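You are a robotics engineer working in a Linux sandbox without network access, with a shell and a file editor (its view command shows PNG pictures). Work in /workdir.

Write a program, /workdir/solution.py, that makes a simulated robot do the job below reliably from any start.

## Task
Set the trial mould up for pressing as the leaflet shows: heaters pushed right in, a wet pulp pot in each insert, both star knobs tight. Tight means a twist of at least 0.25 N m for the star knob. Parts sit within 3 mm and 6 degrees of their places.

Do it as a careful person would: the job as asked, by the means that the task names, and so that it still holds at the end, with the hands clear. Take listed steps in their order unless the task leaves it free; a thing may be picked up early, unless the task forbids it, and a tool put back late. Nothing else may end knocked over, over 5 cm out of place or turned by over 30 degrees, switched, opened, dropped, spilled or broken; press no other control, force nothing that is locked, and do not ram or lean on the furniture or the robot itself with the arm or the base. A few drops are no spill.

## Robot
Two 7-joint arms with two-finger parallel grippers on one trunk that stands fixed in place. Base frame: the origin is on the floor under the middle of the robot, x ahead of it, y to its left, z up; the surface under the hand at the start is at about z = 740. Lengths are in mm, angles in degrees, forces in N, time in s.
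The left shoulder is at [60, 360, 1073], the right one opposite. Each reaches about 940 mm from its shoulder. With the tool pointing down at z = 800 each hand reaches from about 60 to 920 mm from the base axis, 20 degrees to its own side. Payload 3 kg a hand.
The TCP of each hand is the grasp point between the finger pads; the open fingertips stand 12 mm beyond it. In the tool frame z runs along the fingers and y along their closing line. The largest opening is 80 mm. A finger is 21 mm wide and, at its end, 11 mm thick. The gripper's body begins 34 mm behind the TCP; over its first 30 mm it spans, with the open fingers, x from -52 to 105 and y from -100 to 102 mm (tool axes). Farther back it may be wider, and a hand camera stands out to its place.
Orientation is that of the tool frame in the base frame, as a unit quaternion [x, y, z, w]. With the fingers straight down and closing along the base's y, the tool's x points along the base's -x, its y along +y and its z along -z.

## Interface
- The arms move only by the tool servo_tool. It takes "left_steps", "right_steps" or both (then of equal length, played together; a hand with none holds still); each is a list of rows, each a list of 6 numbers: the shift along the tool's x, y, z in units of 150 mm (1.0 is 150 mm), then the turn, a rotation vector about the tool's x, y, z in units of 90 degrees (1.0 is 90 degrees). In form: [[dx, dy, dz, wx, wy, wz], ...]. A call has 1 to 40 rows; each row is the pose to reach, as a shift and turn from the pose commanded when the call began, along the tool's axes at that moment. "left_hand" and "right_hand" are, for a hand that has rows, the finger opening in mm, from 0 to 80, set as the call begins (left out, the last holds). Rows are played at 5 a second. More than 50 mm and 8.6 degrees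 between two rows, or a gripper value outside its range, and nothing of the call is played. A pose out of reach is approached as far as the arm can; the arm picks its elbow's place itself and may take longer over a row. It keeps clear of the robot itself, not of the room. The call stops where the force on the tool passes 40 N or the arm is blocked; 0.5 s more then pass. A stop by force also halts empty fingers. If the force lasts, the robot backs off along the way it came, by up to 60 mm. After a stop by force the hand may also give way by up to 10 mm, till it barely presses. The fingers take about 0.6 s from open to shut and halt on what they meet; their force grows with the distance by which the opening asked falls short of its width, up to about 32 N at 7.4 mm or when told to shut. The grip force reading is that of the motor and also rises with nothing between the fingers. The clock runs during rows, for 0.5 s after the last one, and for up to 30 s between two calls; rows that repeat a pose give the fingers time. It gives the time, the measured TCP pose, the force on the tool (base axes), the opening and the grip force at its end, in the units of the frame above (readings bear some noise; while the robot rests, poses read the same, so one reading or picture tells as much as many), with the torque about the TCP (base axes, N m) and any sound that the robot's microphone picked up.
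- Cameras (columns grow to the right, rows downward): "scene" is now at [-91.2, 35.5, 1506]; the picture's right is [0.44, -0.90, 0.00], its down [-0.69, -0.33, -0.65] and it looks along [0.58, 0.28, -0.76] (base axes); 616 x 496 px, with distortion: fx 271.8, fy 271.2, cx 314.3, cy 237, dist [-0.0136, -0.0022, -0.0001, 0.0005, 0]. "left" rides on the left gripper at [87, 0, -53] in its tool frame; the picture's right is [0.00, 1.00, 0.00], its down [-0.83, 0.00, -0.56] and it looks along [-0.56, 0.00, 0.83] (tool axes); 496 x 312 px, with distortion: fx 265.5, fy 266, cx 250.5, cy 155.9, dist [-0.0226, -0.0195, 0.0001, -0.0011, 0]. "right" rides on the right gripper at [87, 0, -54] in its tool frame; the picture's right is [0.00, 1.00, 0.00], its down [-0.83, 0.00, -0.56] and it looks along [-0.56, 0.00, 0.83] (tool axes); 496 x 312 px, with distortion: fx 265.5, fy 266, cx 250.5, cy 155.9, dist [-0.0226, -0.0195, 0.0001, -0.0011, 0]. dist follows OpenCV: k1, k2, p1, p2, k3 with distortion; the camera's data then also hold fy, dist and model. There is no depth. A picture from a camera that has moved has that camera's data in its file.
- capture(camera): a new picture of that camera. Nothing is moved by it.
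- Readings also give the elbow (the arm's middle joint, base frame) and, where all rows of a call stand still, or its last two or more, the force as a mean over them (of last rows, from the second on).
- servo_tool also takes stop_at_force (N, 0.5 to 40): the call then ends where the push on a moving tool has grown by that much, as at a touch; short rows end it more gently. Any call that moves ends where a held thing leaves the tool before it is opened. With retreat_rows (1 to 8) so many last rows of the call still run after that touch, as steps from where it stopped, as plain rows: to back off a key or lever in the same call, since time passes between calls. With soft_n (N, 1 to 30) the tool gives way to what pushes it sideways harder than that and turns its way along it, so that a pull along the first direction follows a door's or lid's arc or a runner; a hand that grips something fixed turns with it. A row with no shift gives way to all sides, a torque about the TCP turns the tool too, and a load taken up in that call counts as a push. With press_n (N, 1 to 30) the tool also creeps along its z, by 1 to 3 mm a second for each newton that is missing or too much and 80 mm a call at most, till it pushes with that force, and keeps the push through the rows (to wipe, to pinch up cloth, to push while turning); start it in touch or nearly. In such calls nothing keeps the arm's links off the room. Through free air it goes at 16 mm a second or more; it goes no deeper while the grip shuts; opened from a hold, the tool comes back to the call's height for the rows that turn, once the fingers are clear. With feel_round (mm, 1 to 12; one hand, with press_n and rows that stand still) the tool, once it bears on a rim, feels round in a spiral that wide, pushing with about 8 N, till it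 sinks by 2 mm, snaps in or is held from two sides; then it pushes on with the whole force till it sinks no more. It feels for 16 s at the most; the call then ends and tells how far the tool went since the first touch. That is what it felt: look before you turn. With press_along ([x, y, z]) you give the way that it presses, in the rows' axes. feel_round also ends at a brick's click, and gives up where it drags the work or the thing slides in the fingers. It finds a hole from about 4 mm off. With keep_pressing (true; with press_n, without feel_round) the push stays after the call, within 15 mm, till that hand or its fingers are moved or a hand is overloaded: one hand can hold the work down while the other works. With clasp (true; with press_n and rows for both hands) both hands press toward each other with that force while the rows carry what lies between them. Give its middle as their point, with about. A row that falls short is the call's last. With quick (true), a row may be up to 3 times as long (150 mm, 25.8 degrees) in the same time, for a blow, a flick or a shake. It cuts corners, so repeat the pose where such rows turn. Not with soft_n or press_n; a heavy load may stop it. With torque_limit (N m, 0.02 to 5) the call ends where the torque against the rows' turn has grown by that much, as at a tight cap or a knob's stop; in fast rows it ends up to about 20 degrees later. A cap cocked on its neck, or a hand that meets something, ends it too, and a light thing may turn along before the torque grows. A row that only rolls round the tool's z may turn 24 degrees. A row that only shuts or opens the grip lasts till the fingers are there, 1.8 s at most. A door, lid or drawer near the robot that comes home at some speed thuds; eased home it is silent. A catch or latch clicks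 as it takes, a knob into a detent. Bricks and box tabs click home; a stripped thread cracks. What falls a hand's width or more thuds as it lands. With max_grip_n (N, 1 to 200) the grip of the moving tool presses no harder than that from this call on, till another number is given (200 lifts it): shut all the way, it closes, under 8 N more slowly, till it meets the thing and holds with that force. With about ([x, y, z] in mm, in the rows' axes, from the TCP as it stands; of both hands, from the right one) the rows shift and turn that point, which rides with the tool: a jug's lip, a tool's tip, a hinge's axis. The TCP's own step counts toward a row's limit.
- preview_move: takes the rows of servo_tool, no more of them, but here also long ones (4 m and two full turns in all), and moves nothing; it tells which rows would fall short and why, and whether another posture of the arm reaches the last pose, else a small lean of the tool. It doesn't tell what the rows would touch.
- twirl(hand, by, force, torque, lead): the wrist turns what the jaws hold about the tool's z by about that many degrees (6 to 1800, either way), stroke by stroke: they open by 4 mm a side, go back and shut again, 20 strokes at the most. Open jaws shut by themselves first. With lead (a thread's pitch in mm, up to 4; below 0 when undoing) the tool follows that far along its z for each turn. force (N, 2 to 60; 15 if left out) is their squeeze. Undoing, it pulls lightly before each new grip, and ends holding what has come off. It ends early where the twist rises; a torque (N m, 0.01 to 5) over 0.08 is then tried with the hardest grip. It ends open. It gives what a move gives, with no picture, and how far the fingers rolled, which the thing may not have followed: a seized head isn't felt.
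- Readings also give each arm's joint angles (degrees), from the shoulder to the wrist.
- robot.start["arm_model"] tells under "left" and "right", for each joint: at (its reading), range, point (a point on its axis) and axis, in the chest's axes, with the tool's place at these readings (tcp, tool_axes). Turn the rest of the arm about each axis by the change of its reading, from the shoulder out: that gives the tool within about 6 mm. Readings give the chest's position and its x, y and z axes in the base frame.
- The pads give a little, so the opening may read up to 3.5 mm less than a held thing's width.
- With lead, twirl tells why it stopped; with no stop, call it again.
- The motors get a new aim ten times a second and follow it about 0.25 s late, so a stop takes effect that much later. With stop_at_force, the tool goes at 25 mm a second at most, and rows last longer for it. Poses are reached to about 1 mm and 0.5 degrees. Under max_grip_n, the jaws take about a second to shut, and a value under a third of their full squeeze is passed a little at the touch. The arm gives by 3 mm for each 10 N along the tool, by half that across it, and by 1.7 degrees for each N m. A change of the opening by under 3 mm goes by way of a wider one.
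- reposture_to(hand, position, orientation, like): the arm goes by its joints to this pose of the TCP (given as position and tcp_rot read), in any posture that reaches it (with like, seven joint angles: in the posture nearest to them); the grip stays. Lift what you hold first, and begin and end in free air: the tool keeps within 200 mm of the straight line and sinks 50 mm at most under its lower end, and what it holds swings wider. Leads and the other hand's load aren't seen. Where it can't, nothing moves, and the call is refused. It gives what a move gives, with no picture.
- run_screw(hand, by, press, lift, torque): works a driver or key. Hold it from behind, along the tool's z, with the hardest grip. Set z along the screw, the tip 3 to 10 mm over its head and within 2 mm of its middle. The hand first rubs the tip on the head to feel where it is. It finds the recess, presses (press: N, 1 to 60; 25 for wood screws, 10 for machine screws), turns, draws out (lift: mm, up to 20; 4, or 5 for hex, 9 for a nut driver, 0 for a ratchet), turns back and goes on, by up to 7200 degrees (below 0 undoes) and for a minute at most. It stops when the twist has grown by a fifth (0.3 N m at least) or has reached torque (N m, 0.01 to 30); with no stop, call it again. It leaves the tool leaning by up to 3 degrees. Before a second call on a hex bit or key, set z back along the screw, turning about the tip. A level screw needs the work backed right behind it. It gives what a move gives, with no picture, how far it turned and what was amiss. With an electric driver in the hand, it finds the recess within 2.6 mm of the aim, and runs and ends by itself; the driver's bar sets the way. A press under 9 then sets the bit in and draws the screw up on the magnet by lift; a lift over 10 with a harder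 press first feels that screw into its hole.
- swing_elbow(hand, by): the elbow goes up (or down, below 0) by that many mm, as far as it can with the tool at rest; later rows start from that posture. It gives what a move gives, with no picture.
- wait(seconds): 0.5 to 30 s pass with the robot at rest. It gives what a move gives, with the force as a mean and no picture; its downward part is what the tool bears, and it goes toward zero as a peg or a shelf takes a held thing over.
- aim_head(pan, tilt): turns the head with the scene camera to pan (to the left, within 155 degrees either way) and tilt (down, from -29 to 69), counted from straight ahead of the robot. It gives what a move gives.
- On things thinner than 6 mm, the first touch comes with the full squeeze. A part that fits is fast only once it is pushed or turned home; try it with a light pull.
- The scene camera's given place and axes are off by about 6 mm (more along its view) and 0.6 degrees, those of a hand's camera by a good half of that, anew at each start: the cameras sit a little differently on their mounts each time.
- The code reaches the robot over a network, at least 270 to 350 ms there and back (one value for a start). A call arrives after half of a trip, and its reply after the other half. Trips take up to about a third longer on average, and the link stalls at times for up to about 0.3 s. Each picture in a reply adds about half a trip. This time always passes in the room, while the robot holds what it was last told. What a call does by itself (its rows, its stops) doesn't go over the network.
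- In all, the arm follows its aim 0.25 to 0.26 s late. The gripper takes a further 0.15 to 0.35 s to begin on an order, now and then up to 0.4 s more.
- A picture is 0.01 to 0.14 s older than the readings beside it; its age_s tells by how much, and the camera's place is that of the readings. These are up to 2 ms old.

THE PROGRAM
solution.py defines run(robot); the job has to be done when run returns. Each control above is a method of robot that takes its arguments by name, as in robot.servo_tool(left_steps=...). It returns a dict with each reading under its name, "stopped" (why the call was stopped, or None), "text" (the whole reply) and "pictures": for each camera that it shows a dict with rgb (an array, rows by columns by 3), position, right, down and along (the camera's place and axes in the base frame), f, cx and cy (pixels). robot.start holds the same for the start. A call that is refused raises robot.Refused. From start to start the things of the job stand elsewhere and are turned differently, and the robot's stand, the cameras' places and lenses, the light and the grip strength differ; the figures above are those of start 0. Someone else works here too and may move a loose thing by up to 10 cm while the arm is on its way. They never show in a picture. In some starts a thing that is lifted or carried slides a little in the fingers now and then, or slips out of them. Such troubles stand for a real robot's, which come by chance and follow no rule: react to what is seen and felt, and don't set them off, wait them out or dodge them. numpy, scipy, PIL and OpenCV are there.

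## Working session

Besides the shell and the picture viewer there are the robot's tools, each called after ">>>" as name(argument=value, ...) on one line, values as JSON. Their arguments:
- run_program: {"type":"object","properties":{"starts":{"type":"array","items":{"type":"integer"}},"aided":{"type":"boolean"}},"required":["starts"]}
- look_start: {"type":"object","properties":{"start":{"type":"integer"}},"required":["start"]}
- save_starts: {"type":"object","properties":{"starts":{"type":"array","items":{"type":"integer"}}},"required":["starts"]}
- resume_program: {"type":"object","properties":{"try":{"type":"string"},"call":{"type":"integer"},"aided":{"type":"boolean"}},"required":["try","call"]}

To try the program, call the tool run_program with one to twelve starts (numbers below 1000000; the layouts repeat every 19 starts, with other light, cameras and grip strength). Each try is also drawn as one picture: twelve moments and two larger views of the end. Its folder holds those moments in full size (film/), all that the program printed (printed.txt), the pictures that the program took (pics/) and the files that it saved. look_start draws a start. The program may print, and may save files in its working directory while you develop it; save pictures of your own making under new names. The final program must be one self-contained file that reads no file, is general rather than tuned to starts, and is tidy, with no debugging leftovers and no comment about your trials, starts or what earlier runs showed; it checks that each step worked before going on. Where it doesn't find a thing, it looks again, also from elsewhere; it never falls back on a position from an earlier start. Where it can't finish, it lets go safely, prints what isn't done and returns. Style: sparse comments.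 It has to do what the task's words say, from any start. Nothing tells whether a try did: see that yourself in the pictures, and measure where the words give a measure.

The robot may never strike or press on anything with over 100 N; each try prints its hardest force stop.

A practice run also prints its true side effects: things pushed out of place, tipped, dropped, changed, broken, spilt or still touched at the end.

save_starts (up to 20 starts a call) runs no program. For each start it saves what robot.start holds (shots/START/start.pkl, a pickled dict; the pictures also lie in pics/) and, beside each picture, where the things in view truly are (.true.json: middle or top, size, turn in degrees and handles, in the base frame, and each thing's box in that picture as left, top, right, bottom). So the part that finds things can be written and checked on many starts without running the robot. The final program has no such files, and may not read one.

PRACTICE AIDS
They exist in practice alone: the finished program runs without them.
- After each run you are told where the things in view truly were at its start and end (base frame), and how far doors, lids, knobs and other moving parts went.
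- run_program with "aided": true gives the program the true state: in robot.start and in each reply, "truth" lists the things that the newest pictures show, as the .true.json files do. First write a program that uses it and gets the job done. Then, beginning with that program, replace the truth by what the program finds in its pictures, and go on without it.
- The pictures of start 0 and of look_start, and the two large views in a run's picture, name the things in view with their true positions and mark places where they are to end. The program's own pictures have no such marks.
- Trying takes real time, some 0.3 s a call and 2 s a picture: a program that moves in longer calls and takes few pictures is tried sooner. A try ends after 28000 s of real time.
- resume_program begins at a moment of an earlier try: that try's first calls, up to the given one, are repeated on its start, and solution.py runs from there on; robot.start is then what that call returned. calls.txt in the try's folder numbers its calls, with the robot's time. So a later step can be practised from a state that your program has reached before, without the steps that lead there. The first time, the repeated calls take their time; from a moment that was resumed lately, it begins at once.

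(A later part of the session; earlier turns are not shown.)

View /workdir/tmp/m.png

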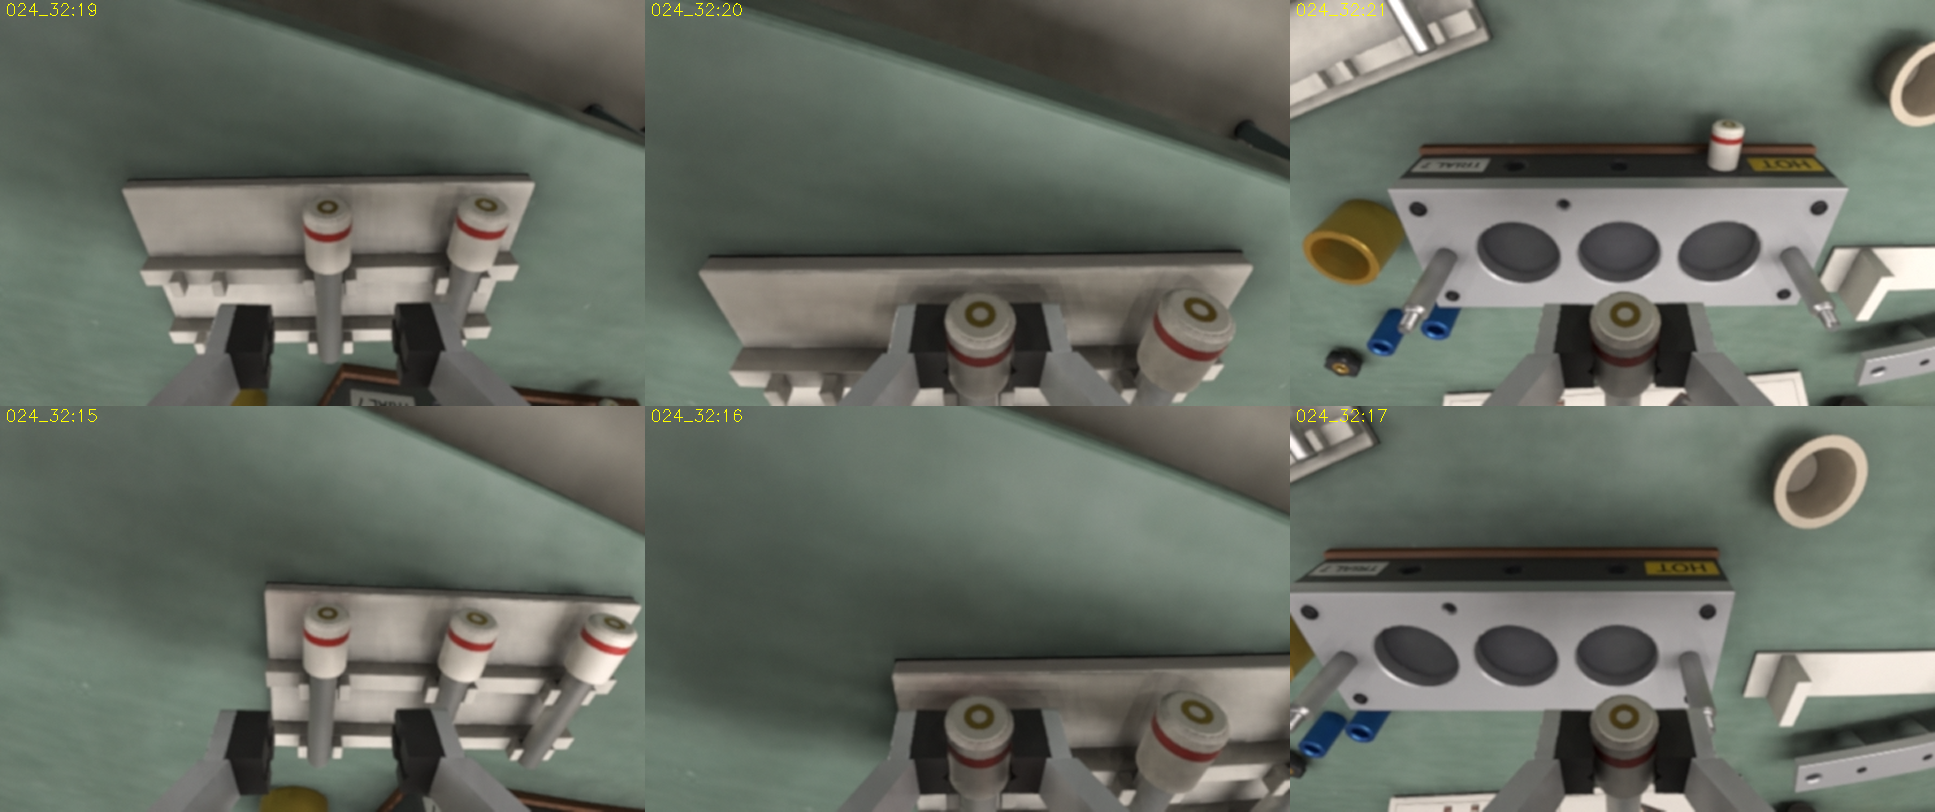

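```bash
cd /workdir && ls && wc -l src/*.py dev/*.py && cat src/a_*.py src/b_*.py
```

```text
dev
old
pics
runs
shots
solution.py
src
start0
tmp
    87 src/a_core.py
   215 src/b_view.py
    56 src/c_calib.py
   379 src/d_find.py
   208 src/e_bench.py
   218 src/f_arm.py
   502 src/g_job.py
    10 dev/build.py
    23 dev/dbg.py
    14 dev/ex1.py
    15 dev/ex10.py
    42 dev/ex11.py
    35 dev/ex12.py
    17 dev/ex13.py
    11 dev/ex14.py
    13 dev/ex15.py
    22 dev/ex16.py
    13 dev/ex17.py
    29 dev/ex2.py
    14 dev/ex3.py
    28 dev/ex4.py
    30 dev/ex5.py
    46 dev/ex6.py
    22 dev/ex7.py
    39 dev/ex8.py
    26 dev/ex9.py
    38 dev/ld.py
    11 dev/lg.py
    35 dev/lib0.py
    50 dev/lib1.py
    16 dev/mont.py
     6 dev/pr.py
     8 dev/show.py
     5 dev/st.py
    49 dev/vis0.py
  2332 total
"""Sets the trial mould up for pressing, in the leaflet's order: heaters, sensor,
inserts, pots, stop sleeves, punch plate, star knobs. Millimetres and degrees."""
from dataclasses import dataclass, replace
from itertools import product

import cv2
import numpy as np
from scipy import ndimage
from scipy.optimize import least_squares
from scipy.spatial.transform import Rotation

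TABLE = 740.0
EX, EY, EZ = np.eye(3)


def vec(*values):
    return np.array(values, float)


def at_height(point, z):
    return vec(point[0], point[1], z)


def norm(v):
    return float(np.linalg.norm(v))


def wrap(angle, period=360.0):
    return (angle + period / 2) % period - period / 2


def turn(rotvec):
    return Rotation.from_rotvec(rotvec, degrees=True).as_matrix()


def rotvec(matrix):
    return Rotation.from_matrix(matrix).as_rotvec(degrees=True)


def heading(yaw):
    return vec(np.cos(np.radians(yaw)), np.sin(np.radians(yaw)), 0)


def bearing(v):
    return float(np.degrees(np.arctan2(v[1], v[0])))


def tool_axes(yaw, lean=0.0, roll=0.0):
    """Fingers down with the camera looking toward `yaw`; a lean tips them that way, a roll to its left."""
    return Rotation.from_euler("ZXY", (yaw, roll, -lean), degrees=True).as_matrix() * (-1, 1, -1)


def tool_angles(axes):
    yaw, roll, pitch = Rotation.from_matrix(axes * (-1, 1, -1)).as_euler("ZXY", degrees=True)
    return vec(yaw, -pitch, roll)


def shifted(pose, shift):
    """A pose is x, y, z, yaw, lean and roll."""
    return np.r_[pose[:3] + shift, pose[3:]]


def circle(centre, radius, n, u=EX, v=EY):
    """Points on a circle, and their tangents."""
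    a = np.arange(n)[:, None] * 2 * np.pi / n
    return centre + radius * (np.cos(a) * u + np.sin(a) * v), np.cos(a) * v - np.sin(a) * u


def segment(a, b, n):
    a, b = vec(*a), vec(*b)
    return a + (np.arange(n)[:, None] + 0.5) / n * (b - a), np.tile((b - a) / norm(b - a), (n, 1))


def join(curves):
    return np.vstack([c[0] for c in curves]), np.vstack([c[1] for c in curves])


def corners(low, high):
    return np.array([(x, y, z) for x in (low[0], high[0]) for y in (low[1], high[1])
                     for z in (low[2], high[2])], float)


def drum(foot, radius, height):
    ring = circle(foot, radius, 16)[0]
    return np.vstack([ring, ring + height * EZ])


# ---------------------------------------------------------------- pictures

def edge_field(tone, blur):
    """Edge strength (0 to 1) and doubled gradient angle, as complex numbers."""
    down, across = np.gradient(cv2.GaussianBlur(tone, (0, 0), blur), axis=(0, 1))
    field = ((down + 1j * across) ** 2).sum(-1)
    return (field / (np.abs(field) + 0.03 ** 2)).astype(np.complex64)


class View:
    """A hand camera's picture, placed by the tool's pose and the camera's mount."""

    def __init__(self, picture, tcp, axes, opening, mount):
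        self.rgb = cv2.GaussianBlur(picture["rgb"].astype(np.float32), (0, 0), 0.5)
        self.height, self.width = self.rgb.shape[:2]
        self.focal = vec(picture["f"], picture.get("fy", picture["f"]))
        self.middle = vec(picture["cx"], picture["cy"])
        self.dist = picture.get("dist", [0.0] * 5)
        self.tcp, self.tool, self.opening = tcp, axes, opening
        self.place(mount)

    def place(self, mount):
        self.eye = self.tcp + self.tool @ mount[0]
        self.axes = self.tool @ mount[1]
        self.clear = np.ones((self.height, self.width), np.uint8)
        for side in (-1, 1):
            for inner, outer, back, front in ((0, 16, -14, 13), (4, 29, -36, -8)):
                box = corners((-11.5, side * (self.opening / 2 + inner - 1), back),
                              (11.5, side * (self.opening / 2 + outer), front))
                self.paint(self.clear, self.tcp + box @ self.tool.T)

    def set_tint(self, tint):
        """Lightness, and redness and blueness against green, all relative to the table."""
        red, green, blue = np.moveaxis(np.log(self.rgb + 6) - tint.astype(np.float32), -1, 0)
        self.tone = np.dstack([green, red - green, blue - green])
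        self.fields = [np.dstack([f.real, f.imag]) for f in (edge_field(self.tone, blur) for blur in (0.7, 1.4))]

    def support(self, points, tangents):
        """How well the picture's edges run along a model's (1 at best), and the share in sight."""
        pixels = self.project(points)
        du, dv = (self.project(points + 0.2 * tangents) - pixels).T
        doubled = 2 * np.arctan2(du, dv)
        field = self.fields[norm(points[0] - self.eye) < 190]
        agreement = -(self.sample(field, pixels) * np.c_[np.cos(doubled), np.sin(doubled)]).sum(1)
        facing = tangents.any(1)
        seen = self.sees(points) & facing
        return agreement[seen].sum() / max(seen.sum(), 1), seen.sum() / max(facing.sum(), 1)

    def paint(self, mask, solid, value=0):
        hull = cv2.convexHull(np.clip(self.project(solid), -2000, 2000).astype(np.int32))
        cv2.fillConvexPoly(mask, hull, value)

    def project(self, points):
        q = (points - self.eye) @ self.axes
        depth = np.maximum(q[..., 2], 1.0)
        x, y = q[..., 0] / depth, q[..., 1] / depth
        k1, k2, p1, p2, k3 = self.dist
        r2 = np.minimum(x * x + y * y, 1.6)
        gain = 1 + r2 * (k1 + r2 * (k2 + r2 * k3))
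        u = x * gain + 2 * p1 * x * y + p2 * (r2 + 2 * x * x)
        v = y * gain + p1 * (r2 + 2 * y * y) + 2 * p2 * x * y
        return np.stack([u, v], -1) * self.focal + self.middle

    def ray(self, pixel):
        matrix = np.array([[self.focal[0], 0, self.middle[0]], [0, self.focal[1], self.middle[1]], [0, 0, 1]])
        x, y = cv2.undistortPoints(vec(*pixel).reshape(1, 1, 2), matrix, vec(*self.dist)).ravel()
        return self.axes @ vec(x, y, 1)

    def on_level(self, pixel, z):
        ray = self.ray(pixel)
        return self.eye + ray * (z - self.eye[2]) / min(ray[2], -1e-3)

    def sample(self, image, pixels, smooth=cv2.INTER_LINEAR):
        flat = pixels.ndim == 2
        grid = np.clip(pixels[None] if flat else pixels, -9, 2000).astype(np.float32)
        out = cv2.remap(image, grid[..., 0], grid[..., 1], smooth, borderMode=cv2.BORDER_REPLICATE)
        return out[0] if flat else out

    def sees(self, points, mask=None):
        pixels = self.project(points)
        inside = (pixels > 2).all(-1) & (pixels < (self.width - 3, self.height - 3)).all(-1)
        return inside & (self.sample(self.clear if mask is None else mask, pixels, cv2.INTER_NEAREST) > 0)

    def colour(self, points):
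        return self.sample(self.rgb, self.project(points))

    def edges(self, points, tangents, reach):
        """The picture's edges within `reach` pixels of model edges: places, normals, validity."""
        pixels = self.project(points)
        along = self.project(points + 0.2 * tangents) - pixels
        along /= np.linalg.norm(along, axis=1, keepdims=True) + 1e-9
        normal = np.c_[-along[:, 1], along[:, 0]]
        offsets = np.arange(-reach - 1, reach + 1.01, 0.25)
        line = pixels[:, None] + offsets[:, None] * normal[:, None]
        profile = sum(self.sample(self.rgb, line + k * along[:, None], cv2.INTER_CUBIC) for k in (-0.7, 0, 0.7)) / 3
        slope = np.linalg.norm(profile[:, 4:] - profile[:, :-4], axis=2)
        offsets = offsets[2:-2]
        peaks = (slope[:, 1:-1] >= slope[:, :-2]) & (slope[:, 1:-1] > slope[:, 2:])
        score = slope[:, 1:-1] * peaks * np.exp(-0.5 * (offsets[1:-1] / reach) ** 2)
        rows, best = np.arange(len(points)), score.argmax(1) + 1
        before, peak, after = slope[rows, best - 1], slope[rows, best], slope[rows, best + 1]
        shift = offsets[best] + 0.125 * (before - after) / np.minimum(before - 2 * peak + after, -1e-6)
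        return pixels + shift[:, None] * normal, normal, score.max(1) > 5


def fit_edges(views, model, guess, spread, reaches=(4, 2, 1.5), masks=None):
    """Moves a model's edges onto the pictures' edges.

    model(view, parameters) gives points and tangents (zero where hidden); spread is the guess's uncertainty.
    Returns the parameters, the share of the visible edges that fit, and their number."""
    guess = vec(*guess)
    best, share, count = guess, 0.0, 0
    for reach in reaches:
        matches, visible = [], 0
        for i, view in enumerate(views):
            points, tangents = model(view, best)
            found, normal, valid = view.edges(points, tangents, reach)
            seen = view.sees(points, masks and masks[i]) & tangents.any(1)
            visible += seen.sum()
            matches.append((view, valid & seen, found[valid & seen], normal[valid & seen]))
        if sum(len(m[2]) for m in matches) < 6:
            return best, 0.0, 0

        def misfit(p):
            return np.concatenate([((view.project(model(view, p)[0][used]) - found) * normal).sum(1)
                                   for view, used, found, normal in matches])

        def cost(p):
            error, scale = misfit(p), 0.3 * reach
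            robust = np.sign(error) * scale * np.sqrt(np.log1p((error / scale) ** 2))
            return np.r_[robust, (p - guess) / spread]

        best = guess + least_squares(lambda d: cost(guess + d), best - guess, max_nfev=15).x
        count = int((np.abs(misfit(best)) < 1.0).sum())
        share = count / visible
    return best, share, count


def table_tint(views):
    points = Grid(vec(560, 250, TABLE), (180, 420), 8).points
    tones = np.log(np.vstack([view.colour(points)[view.sees(points)] for view in views]) + 6)
    return np.median(tones - tones[:, 1:2], axis=0) + np.median(tones[:, 1])


COLOURS = {
    "table": lambda light, red, blue: (abs(red + blue) < 0.10) & (abs(red - blue) < 0.08),
    "brass": lambda light, red, blue: (red - blue > 0.33) & (blue < -0.14) | (light > 0.55) & (blue < -0.06) & (red > -0.05),
    "pulp": lambda light, red, blue: (abs(red - 0.17) < 0.07) & (abs(blue) < 0.045) & (light > -0.4),
    "blue": lambda light, red, blue: (blue > 0.2) & (blue - red > 0.3),
    "green": lambda light, red, blue: (red < -0.17) & (blue < -0.12),
    "red": lambda light, red, blue: (red > 0.33) & (blue > -0.1),
    "pale": lambda light, red, blue: (abs(red - 0.13) < 0.09) & (abs(blue - 0.08) < 0.1) & (red + blue > 0.11) & (light > -0.35),
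    "steel": lambda light, red, blue: (abs(red - 0.11) < 0.09) & (blue > 0.03) & (blue < 0.2) & (red - blue < 0.07),
    "black": lambda light, red, blue: (light < -0.2) & (red + blue > 0.07) & (abs(red - blue) < 0.25),
}


def coloured(tone, colour):
    return COLOURS[colour](*np.moveaxis(tone, -1, 0))


class Grid:
    """Level raster, with x along its rows and y along its columns."""

    def __init__(self, centre, half, step):
        self.step = step
        x, y = (c + np.arange(-h, h + 1e-6, step) for c, h in zip(centre, np.broadcast_to(half, 2)))
        self.points = np.stack(np.broadcast_arrays(x[:, None], y[None], centre[2]), -1).astype(float)

    def total(self, field, offsets, weights=None):
        """At each cell, the weighted sum of a field over a pattern of offsets."""
        cells = np.rint(offsets[:, :2] / self.step).astype(int)
        rim = np.abs(cells).max()
        padded = np.pad(field, rim)
        rows, columns = field.shape
        out = np.zeros_like(field)
        for k, (i, j) in enumerate(cells + rim):
            part = padded[i:i + rows, j:j + columns]
            out += part if weights is None else part * weights[k]
        return out

    def peaks(self, score, least, apart):
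        size = 2 * int(apart / self.step) + 1
        cells = np.argwhere((score >= least) & (score == ndimage.maximum_filter(score, size)))
        return sorted(map(tuple, cells), key=lambda cell: -score[cell])


class Level:
    """A picture laid out on a level plane, where patterns of edges and colours are sought."""

    def __init__(self, view, grid):
        self.grid = grid
        self.seen = view.sees(grid.points).astype(np.float32)
        self.tone = view.sample(view.tone, view.project(grid.points))
        self.edge = self.seen * edge_field(self.tone, 0.9)

    def blank(self, view, solid):
        """Leaves out what a known solid covers."""
        mask = np.ones_like(view.clear)
        view.paint(mask, solid)
        outside = view.sees(self.grid.points, mask)
        self.seen *= outside
        self.edge *= outside

    def edge_score(self, points, tangents):
        """How well edges run along the pattern (1 at best), and the share of it in sight."""
        weights = (-(tangents[:, 0] - 1j * tangents[:, 1]) ** 2).astype(np.complex64)
        seen = self.grid.total(self.seen, points)
        return self.grid.total(self.edge, points, weights).real / np.maximum(seen, 1), seen / len(points)

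    def colour_score(self, points, colour):
        hits = self.grid.total(coloured(self.tone, colour) * self.seen, points)
        return hits / np.maximum(self.grid.total(self.seen, points), 1)
```

```bash
cd /workdir && cat src/c_*.py src/d_*.py
```

```text
NOMINAL_MOUNT = (vec(86.6, 0, -53.5), turn(-34.3 * EY) @ np.c_[EY, -EX, EZ])
PAD_FACE, PAD_TIP, PAD_BACK, PAD_OUTER, FINGER_OUTER = 9.0, 10.5, -4.7, 9.4, 14.4


def finger_edges(opening, extra):
    edges = []
    for side in (-1, 1):
        def point(out, z):
            return PAD_FACE, side * (opening / 2 + extra + out), z
        edges += [segment(point(PAD_OUTER, PAD_BACK + 3), point(PAD_OUTER, PAD_TIP - 2), 8),
                  segment(point(FINGER_OUTER, PAD_BACK + 3), point(FINGER_OUTER, PAD_TIP - 2), 5),
                  segment(point(2.5, PAD_TIP), point(PAD_OUTER - 1, PAD_TIP), 7),
                  segment(point(6.5, PAD_BACK), point(PAD_OUTER - 1, PAD_BACK), 3)]
    return join(edges)


def rough_camera_shift(views):
    """Slides a pattern of dark pads and light fingers over the pictures."""
    y, z = np.meshgrid(np.arange(-80, 80.1, 0.5), np.arange(-22, 32.1, 0.5))
    plane = np.stack([np.full_like(y, PAD_FACE), y, z], -1)
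    sums = [cv2.integral(np.log(view.colour(view.tcp + plane @ view.tool.T).mean(-1) + 10)) for view in views]
    dy, dz = np.meshgrid(np.arange(-11, 11.1, 0.5), np.arange(-13, 13.1, 0.5))

    def contrast(table, opening, stretch):
        def mean(y0, y1, z0, z1):
            a, b = (np.rint((v + dy + 80) * 2).astype(int) for v in np.sort((opening / 2 + vec(y0, y1)) * stretch))
            c, d = (np.rint((v + dz + 22) * 2).astype(int) for v in (z0, z1))
            return (table[d, b] - table[d, a] - table[c, b] + table[c, a]) / ((b - a) * (d - c))
        low, high = PAD_BACK, PAD_TIP
        return (2 * (mean(10, 14, low + 1, high - 1) - mean(6, 9.5, low + 1, high - 1))
                + mean(7, 9.5, low - 3, low - 0.5) - mean(7, 9.5, low + 0.5, low + 3)
                + np.maximum(mean(2, 9, high + 0.5, high + 3) - mean(2, 9, high - 3, high - 0.5), 0))

    scales = np.arange(0.88, 1.121, 0.01)
    scores = np.array([sum(contrast(table, view.opening, side * scale) for view, table in zip(views, sums)
                           for side in (-1, 1)) for scale in scales])
    k, row, column = np.unravel_index(scores.argmax(), scores.shape)
    pad = vec(PAD_FACE, 0, (PAD_TIP + PAD_BACK) / 2)
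    return (pad - NOMINAL_MOUNT[0]) - (pad + vec(0, dy[row, column], dz[row, column]) - NOMINAL_MOUNT[0]) / scales[k]


def calibrate(views):
    """The camera's true mount, from the fingers in pictures placed with the nominal one."""
    place, axes = NOMINAL_MOUNT

    def model(view, p):
        points, tangents = finger_edges(view.opening, p[6])
        back = turn(p[3:6])
        return view.tcp + (place + (points - place - p[:3]) @ back) @ view.tool.T, tangents @ back @ view.tool.T

    p, share, _ = fit_edges(views, model, np.r_[rough_camera_shift(views), 0, 0, 0, 0],
                            vec(3, 3, 3, 0.3, 0.3, 0.3, 0.1), (3, 2, 1.5), [np.ones_like(v.clear) for v in views])
    DBG.log("calib", p, share)  #DBG
    return (place + p[:3], turn(p[3:6]) @ axes) if share > 0.6 else None


# ---------------------------------------------------------------- parts

@dataclass(frozen=True)
class Kind:
    name: str
    count: int
    radius: float         # half of what the fingers hold
    height: float
    grip: float           # TCP above the part's place
    opening: float
    flanks: tuple = ()    # straight runs of a turned part: from (along, radius) to (along, radius)
    arcs: tuple = ()      # (along, radius) of the edges round it
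    rims: tuple = ()      # radii of the round edges on its top
    colours: tuple = ()   # (radius, colour) on its top


HEATER = Kind("heater", 3, 9, 9, 3.5, 36, ((-13, 8.87, 12.7, 8.87), (13, 6, 82, 6)),
              ((-8.14, 9.22), (-4.35, 9.22), (12.7, 8.87), (82.1, 5.5)))
SENSOR = Kind("sensor", 1, 7.5, 38, 28, 36, ((0, 3, 11, 3), (11, 7, 38, 7)), ((11, 7), (38, 6.8)),
              (6.8,), ((3.5, "green"),))
INSERT = Kind("insert", 3, 26, 40, 30, 72, ((0, 26, 40, 26),), ((0, 25.6), (40, 25.6)),
              (20, 25.6), ((23, "brass"), (16, "brass")))
POT = Kind("pot", 3, 24, 32, 31, 66, ((0, 15, 29, 20), (29, 24, 32, 24)), ((0, 15), (32, 24)),
           (18.4, 24), ((21.2, "pulp"),))
SLEEVE = Kind("sleeve", 2, 12.5, 36, 30, 45, ((0, 12.2, 36, 12.2),), ((0, 12), (36, 12)),
              (8.1, 12), ((10, "blue"),))
PLATE = Kind("punch plate", 1, 24, 0, -6.5, 62)
KNOB = Kind("star knob", 2, 19, 17, 14, 56, ((0, 19, 17, 19),), (), (4.4, 8.6), ((6.5, "brass"), (13, "black")))
ROUND = SENSOR, INSERT, POT, SLEEVE, KNOB

CRADLE_AXIS = 764.0
PUNCH_DEPTH, PUNCH_TIP = 39.0, 12.0


@dataclass(eq=False)
class Part:
    """`place` is a round part's foot, a heater's head, or the middle of the plate's top face."""
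    kind: Kind
    place: np.ndarray
    yaw: float = 0.0
    pitch: float = 0.0
    roll: float = 0.0
    score: float = 1.0

    @property
    def axes(self):
        return Rotation.from_euler("ZYX", (self.yaw, self.pitch, self.roll), degrees=True).as_matrix()

    @property
    def axis(self):
        return self.axes[:, 2 if self.kind in ROUND else 0]

    @property
    def middle(self):
        return self.place + self.axis * (self.kind.height / 2 if self.kind in ROUND else 0)

    @property
    def tipped(self):
        return self.axes[2, 2] < 0.85

    def rings(self, margin=0.0, spacing=100.0):
        u, v = (self.axes[:, :2] if self.kind in ROUND else self.axes[:, 1:]).T
        stations = [station for a, ra, b, rb in self.kind.flanks
                    for station in np.linspace((a - margin, ra), (b + margin, rb), int((b - a) / spacing) + 2)]
        return np.vstack([circle(self.place + along * self.axis, r + margin, 8 + 4 * int(r / 6), u, v)[0]
                          for along, r in stations])

    def solid(self, margin=0.0):
        """Points whose hull holds the part."""
        if self.kind is not PLATE:
            return self.rings(margin)
        x, y = 126 + margin, 24 + margin
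        tips = corners((-77, -PUNCH_TIP, -PUNCH_DEPTH), (77, PUNCH_TIP, -PUNCH_DEPTH))
        return self.place + np.vstack([corners((-x, -y, -10 - margin), (x, y, margin)), tips]) @ self.axes.T

    def top(self):
        """Points all over the part's upper side."""
        if self.kind is HEATER or self.kind in ROUND and self.tipped:
            return self.rings(spacing=8)
        if self.kind is PLATE:
            face = Grid(np.zeros(3), (126, 24), 6).points.reshape(-1, 3)
            tips = [circle(vec(x, 0, -PUNCH_DEPTH), PUNCH_TIP, 8)[0] for x in (-64, 0, 64)]
            points = np.vstack([face, face - 10 * EZ, *tips])
        else:
            points = np.vstack([circle(self.kind.height * EZ, r, int(1.5 * r) + 4)[0]
                                for r in np.arange(self.kind.radius, 0, -7)])
        return self.place + points @ self.axes.T

    def on_table(self):
        return replace(self, place=self.place + (TABLE - self.solid()[:, 2].min()) * EZ)


def distinct(parts, apart):
    kept = []
    for part in sorted(parts, key=lambda p: -p.score):
        if all(norm((part.middle - other.middle)[:2]) > apart for other in kept):
            kept.append(part)
    return kept


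def field_of_view(view, z, step, reach=330):
    """A raster over what a picture shows of a level, out to `reach` from under the camera."""
    coarse = Grid(at_height(view.eye, z), reach, 10).points
    shown = coarse[view.sees(coarse) & (np.linalg.norm((coarse - view.eye)[..., :2], axis=-1) < reach)]
    low, high = shown.min(0), shown.max(0)
    return Grid((low + high) / 2, (high - low)[:2] / 2 + 20, step)


def rim_edges(kind, foot):
    return join([circle(foot + kind.height * EZ, r, 16 + int(r)) for r in kind.rims])


def find_round(view, kind, foot=TABLE, around=None, span=20, least=0.68):
    """Upright parts of a kind with their foot at a given height."""
    top, step = foot + kind.height, 1.0 if kind.radius < 20 else 1.5
    grid = field_of_view(view, top, step) if around is None else Grid(at_height(around, top), span + 30, step)
    level = Level(view, grid)
    colour = np.mean([level.colour_score(circle(0, r, 16)[0], c) for r, c in kind.colours], axis=0)
    if colour.max() < 0.6:
        return []
    edge, seen = level.edge_score(*rim_edges(kind, np.zeros(3)))
    score = edge * np.minimum(colour / 0.8, 1) * (colour > 0.6) * (seen > 0.6) * np.sqrt(seen)
    parts = [Part(kind, at_height(grid.points[cell], foot), score=float(score[cell]))
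             for cell in grid.peaks(score, least, 8)]
    return [p for p in distinct(parts, max(1.6 * kind.radius, 24)) if around is None or norm((p.place - around)[:2]) < span]


def refine_round(views, part):
    place, share, _ = fit_edges(views, lambda view, p: rim_edges(part.kind, at_height(p, part.place[2])),
                                part.place[:2], 3.0, (3, 1.5))
    return Part(part.kind, at_height(place, part.place[2]), score=share)


def facing_frame(view, point, axis):
    """Across an axis as the camera sees it, and from the axis toward the camera."""
    side = np.cross(axis, view.eye - point)
    side /= norm(side)
    return side, np.cross(side, axis)


def outline(view, part, length=np.inf):
    """The edges of a turned part that lies on its side, up to a length along it."""
    kind, axis = part.kind, part.axis
    side, front = facing_frame(view, part.place, axis)
    distance, along = (view.eye - part.place) @ np.c_[front, axis]
    edges = []
    for (a, ra, b, rb), sign in product(kind.flanks, (-1, 1)):
        out = sign * np.sqrt(1 - min(rb / distance, 1) ** 2) * side + rb / distance * front
        if b < length:
            edges.append(segment(part.place + (a + 1) * axis + ra * out, part.place + (b - 1) * axis + rb * out,
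                                 min(14, int((b - a) / 2.5) + 1)))
    angles = np.radians(np.linspace(-60, 60, 9))[:, None]
    edges += [(part.place + station * axis + r * (np.cos(angles) * front + np.sin(angles) * side),
               np.cos(angles) * side - np.sin(angles) * front) for station, r in kind.arcs if station < length]
    for r in kind.rims:
        points, tangents = circle(part.place + kind.height * axis, r, 12, side, front)
        edges.append((points, tangents * (along - kind.height > 0.3 * distance)))
    return join(edges)


def refine_lying(view, part, spread, length=np.inf):
    """Fits place, yaw and pitch, within the given uncertainties."""
    p, share, _ = fit_edges([view], lambda _, q: outline(view, Part(part.kind, q[:3], *q[3:]), length),
                            (*part.place, part.yaw, part.pitch), vec(*spread), (3, 2, 1.5))
    return Part(part.kind, p[:3], *p[3:], score=share)


def blobs(view, mask, z, least, most):
    """The middle pixels of patches whose area, if they are at the height z, is within bounds."""
    _, _, stats, centres = cv2.connectedComponentsWithStats(mask * view.clear)
    for area, pixel in zip(stats[1:, cv2.CC_STAT_AREA], centres[1:]):
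        distance = norm(view.on_level(pixel, z) - view.eye)
        if distance < 480 and least < area * (distance / view.focal[0]) ** 2 < most:
            yield pixel


def rate_heater(view, heater, length=np.inf):
    score, seen = view.support(*outline(view, heater, length))
    front = facing_frame(view, heater.place, heater.axis)[1]
    tone = view.sample(view.tone, view.project(heater.place + 9 * front + vec(-6.3, 0, 4, 8)[:, None] * heater.axis))
    white = coloured(tone[1:], "pale") & (tone[1:, 0] > tone[0, 0] + 0.15)
    return float(score * seen * white.mean())


def find_heaters(view):
    """Heaters, by their red bands. Only from close by do their height and pitch show."""
    def guess(z, yaw, pitch=0.0):
        front = facing_frame(view, view.on_level(band, z + 6), heading(yaw))[1]
        heater = Part(HEATER, view.on_level(band, z + 7 * front[2]) - 7 * front + 6.3 * heading(yaw), yaw, pitch)
        return replace(heater, score=rate_heater(view, heater))

    found, redness = [], view.tone[..., 1]
    bands = coloured(view.tone, "red") & (redness > 0.6 * ndimage.maximum_filter(redness, 13))
    for band in blobs(view, bands, CRADLE_AXIS + 6, 12, 170):
        rough = max((guess(CRADLE_AXIS, yaw) for yaw in range(-180, 180, 6)), key=lambda heater: heater.score)
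        if rough.score < 0.2:
            continue
        close = norm(rough.place - view.eye) < 185
        attitudes = product((749, 757, 765, 773), (-10, 0, 10)) if close else [(CRADLE_AXIS, 0)]
        guesses = [max((guess(z, rough.yaw + yaw, pitch) for yaw in range(-9, 10, 3)), key=lambda heater: heater.score)
                   for z, pitch in attitudes]
        fits = [refine_lying(view, heater, (5, 5, 6, 4, 6) if close else (3, 3, 0.1, 3, 0.1))
                for heater in sorted(guesses, key=lambda heater: -heater.score)[:3]]
        best = max(fits, key=lambda heater: heater.score)
        found.append(replace(best, score=rate_heater(view, best)))
    return distinct([heater for heater in found if heater.score > 0.35], 15)


def find_lying(view, kind):
    """Round parts that have fallen over on the table."""
    return []


def plate_face():
    border = [segment((-122, y, 0), (122, y, 0), 24) for y in (-23.8, 23.8)]
    border += [segment((x, -21, 0), (x, 21, 0), 8) for x in (-125.7, 125.7)]
    marks = [circle(vec(x, 0, 0), r, 12) for x, r in ((-110, 8.3), (-64, 4.5), (0, 4.5), (64, 4.5), (110, 8.3))]
    return join(border), join(marks)


def plate_edges(view, p):
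    axes = Part(PLATE, p[:3], *p[3:]).axes
    eye = (view.eye - p[:3]) @ axes
    facing = eye / norm(eye)
    border, (marks, tangents) = plate_face()
    edges = [(border[0], border[1] * ((eye[2] > 0) | ((border[0] * eye)[:, 1:2] > 23.7 ** 2))),
             (marks, tangents * (facing[2] > 0.3))]
    for side in (-1, 1):
        lower, tangents = segment((-122, 23.8 * side, -10), (122, 23.8 * side, -10), 16)
        edges.append((lower, tangents * (facing[1] * side > 0.35)))
    points, tangents = join(edges)
    return p[:3] + points @ axes.T, tangents @ axes.T


def match_pattern(level, pattern, inside, colour, yaws):
    """The best place and yaw on a level for a pattern of edges around a coloured area."""
    best = 0.0, None, None
    area = (coloured(level.tone, colour) * level.seen).sum() * level.grid.step ** 2
    for yaw in yaws if area > 1500 else ():
        back = turn(yaw * EZ).T
        edge, seen = level.edge_score(pattern[0] @ back, pattern[1] @ back)
        score = edge * np.sqrt(seen) * (seen > 0.55) * level.colour_score(inside @ back, colour)
        cell = np.unravel_index(score.argmax(), score.shape)
        if score[cell] > best[0]:
            best = float(score[cell]), level.grid.points[cell], float(yaw)
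    return best


def refine_plate(views, part):
    spread = vec(4, 4, 1, 3, 0.5, 2) if part.tipped else vec(4, 4, 4, 3, 2, 2)
    p, share, count = fit_edges(views, plate_edges, (*part.place, part.yaw, part.pitch, part.roll), spread, (4, 2.5, 1.5))
    return Part(PLATE, p[:3], *p[3:], score=share * min(1, count / 60))


def find_plate(views, keep_out):
    """The punch plate, lying on its punches or tipped onto a long edge; None if it isn't seen."""
    face = np.array([(x, y, 0) for x in range(-100, 101, 40) for y in (-15, 15)], float)
    rim = join([segment((-122, y, 0), (122, y, 0), 24) for y in (-4.6, 4.6)]
               + [segment((x, -3, 0), (x, 3, 0), 3) for x in (-126, 126)])
    for tipped in (False, True):
        pattern, inside = (rim, face[::2] * EX) if tipped else (join(plate_face()), face)
        guesses = []
        for view in views:
            level = Level(view, field_of_view(view, 786.0 if tipped else 782.0, 2.5))
            for solid in keep_out:
                level.blank(view, solid)
            score, place, yaw = match_pattern(level, pattern, inside, "steel", np.arange(-90, 90, 2.5))
            if score > 0.25 and tipped:
                guesses += [Part(PLATE, place - 14 * heading(a + 90) - 20 * EZ, a, 0, 67, score) for a in (yaw, yaw + 180)]
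            elif score > 0.25:
                guesses.append(Part(PLATE, place, yaw, score=score))
        plates = [refine_plate(views, guess) for guess in sorted(guesses, key=lambda g: -g.score)[:6]]
        DBG.log("plates", [(p.place.round(), round(p.score, 2), np.round([p.yaw, p.pitch, p.roll])) for p in plates])  #DBG
        best = max(plates, key=lambda plate: plate.score, default=None)
        if best and best.score > 0.6:
            return best
    return None


def misplacement(view, part):
    """How far from its place a picture shows a part; infinite if it isn't seen near there."""
    if part.kind is HEATER:
        drawn = [replace(part, place=part.place - out * part.axis) for out in np.arange(-2.0, 72.0)]
        best = max(drawn, key=lambda heater: rate_heater(view, heater, 13))
        best = refine_lying(view, best, (2, 2, 0.1, 0.1, 0.1), 13)
        places = [best.place] if rate_heater(view, best, 13) > 0.4 else []
    elif part.kind is PLATE:
        plate = refine_plate([view], part)
        places = [plate.place] if plate.score > 0.6 and norm(rotvec(plate.axes @ part.axes.T)) < 4 else []
    else:
        places = [refine_round([view], found).place
                  for found in find_round(view, part.kind, part.place[2], part.place, least=0.5)]
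    DBG.log("misplaced", part.kind.name, [place - part.place for place in places])  #DBG
    return min((norm(place - part.place) for place in places), default=np.inf)


# ---------------------------------------------------------------- the mould's base

BASE_TOP = 792.0
POCKETS, POSTS = (-64.0, 0.0, 64.0), (-110.0, 110.0)
# In the leaflet's order.
SEATS = {HEATER: [(-63.0, y, 764.0) for y in POCKETS], SENSOR: [(-38.0, -32.0, 781.0)],
         INSERT: [(0.0, y, 780.0) for y in POCKETS], POT: [(0.0, y, 794.0) for y in POCKETS],
         SLEEVE: [(0.0, y, BASE_TOP) for y in POSTS], PLATE: [(0.0, 0.0, 838.0)], KNOB: [(0.0, y, 838.0) for y in POSTS]}


def base_face(pockets):
    edges = [segment((x, -125, -0.7), (x, 125, -0.7), 24) for x in (-49.8, 49.8)]
    edges += [segment((-46, y, -0.7), (46, y, -0.7), 12) for y in (-129.6, 129.6)]
    edges += [circle(vec(x, y, 0), 4.7, 16) for x in (-37, 37) for y in (-116, 116)]
    return join(edges + [circle(vec(0, y, 0), 27.1, 24) for y in pockets])


class Base:
    """The mould's base: x runs along the heater bores, y along the row of pockets."""

    def __init__(self, centre, yaw):
        self.centre, self.yaw = at_height(centre, 0), yaw
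        self.fitted, self.seats = [], dict(SEATS)

    def next_seat(self, kind):
        return next(seat for seat in self.seats[kind] if (kind, seat) not in self.fitted)

    def put_off_lanes_near(self, points):
        self.seats[HEATER] = sorted(SEATS[HEATER], key=lambda seat: -sum(norm(self.point(*seat) - p) for p in points))

    def point(self, x, y, z):
        return self.centre + turn(self.yaw * EZ) @ vec(x, y, z)

    def local(self, point):
        return (point - self.centre) @ turn(self.yaw * EZ)

    def parts(self):
        return [Part(kind, self.point(*seat), yaw=self.yaw + 90 * (kind is PLATE)) for kind, seat in self.fitted]

    def solids(self, margin=0.0):
        """What stands on the base."""
        posts = [drum(self.point(0, y, BASE_TOP), 8 + margin, 55 + margin) for y in POSTS]
        return posts + [part.solid(margin) for part in self.parts() if part.kind is not HEATER]

    def block(self, margin=0.0):
        box = corners((-54 - margin, -132 - margin, TABLE), (54 + margin, 132 + margin, BASE_TOP + margin))
        return np.array([self.point(*corner) for corner in box])

    def top(self):
        face = Grid(vec(0, 0, BASE_TOP), (52, 130), 6.5).points.reshape(-1, 3) @ turn(self.yaw * EZ).T + self.centre
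        posts = [circle(self.point(0, y, z), r, 8)[0] for y in POSTS for z, r in ((815, 8), (834, 8), (847, 4))]
        return np.vstack([face, *posts, *(part.top() for part in self.parts())])

    def refit(self, views, reaches=(4, 2, 1.5)):
        """Corrects the pose from pictures; False where they don't show the base here."""
        face = base_face([y for y in POCKETS if not any(kind is INSERT and seat[1] == y for kind, seat in self.fitted)])
        masks = [view.clear.copy() for view in views]
        for view, mask in zip(views, masks):
            for solid in self.solids(2.5):
                view.paint(mask, solid)

        def model(view, p):
            back = turn(p[2] * EZ).T
            return face[0] @ back + vec(p[0], p[1], BASE_TOP + p[3]), face[1] @ back

        p, share, count = fit_edges(views, model, (*self.centre[:2], self.yaw, 0), vec(5, 5, 2, 0.5), reaches, masks)
        DBG.log("base fit", p, round(share, 2), count)  #DBG
        if share < 0.6 or count < 35:
            return False
        shift, twist = vec(p[0], p[1], 0) - self.centre, p[2] - self.yaw
        weight = 1.0 if norm(shift) > 2.5 or abs(twist) > 1 else min(count / 280, 1.0)
        self.centre, self.yaw = self.centre + weight * shift, self.yaw + weight * twist
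        return True


def find_base(views, pockets=POCKETS):
    """Candidates for the base's pose, the best first."""
    inside = np.array([(x, y, 0) for x in (-44, 44) for y in range(-100, 101, 25)], float)
    found = [match_pattern(Level(view, field_of_view(view, BASE_TOP, 2.5)), base_face(pockets), inside, "steel",
                           range(-45, 46, 3)) for view in views]
    return [(place, yaw) for score, place, yaw in sorted(found, key=lambda f: -f[0]) if score > 0.25]
```

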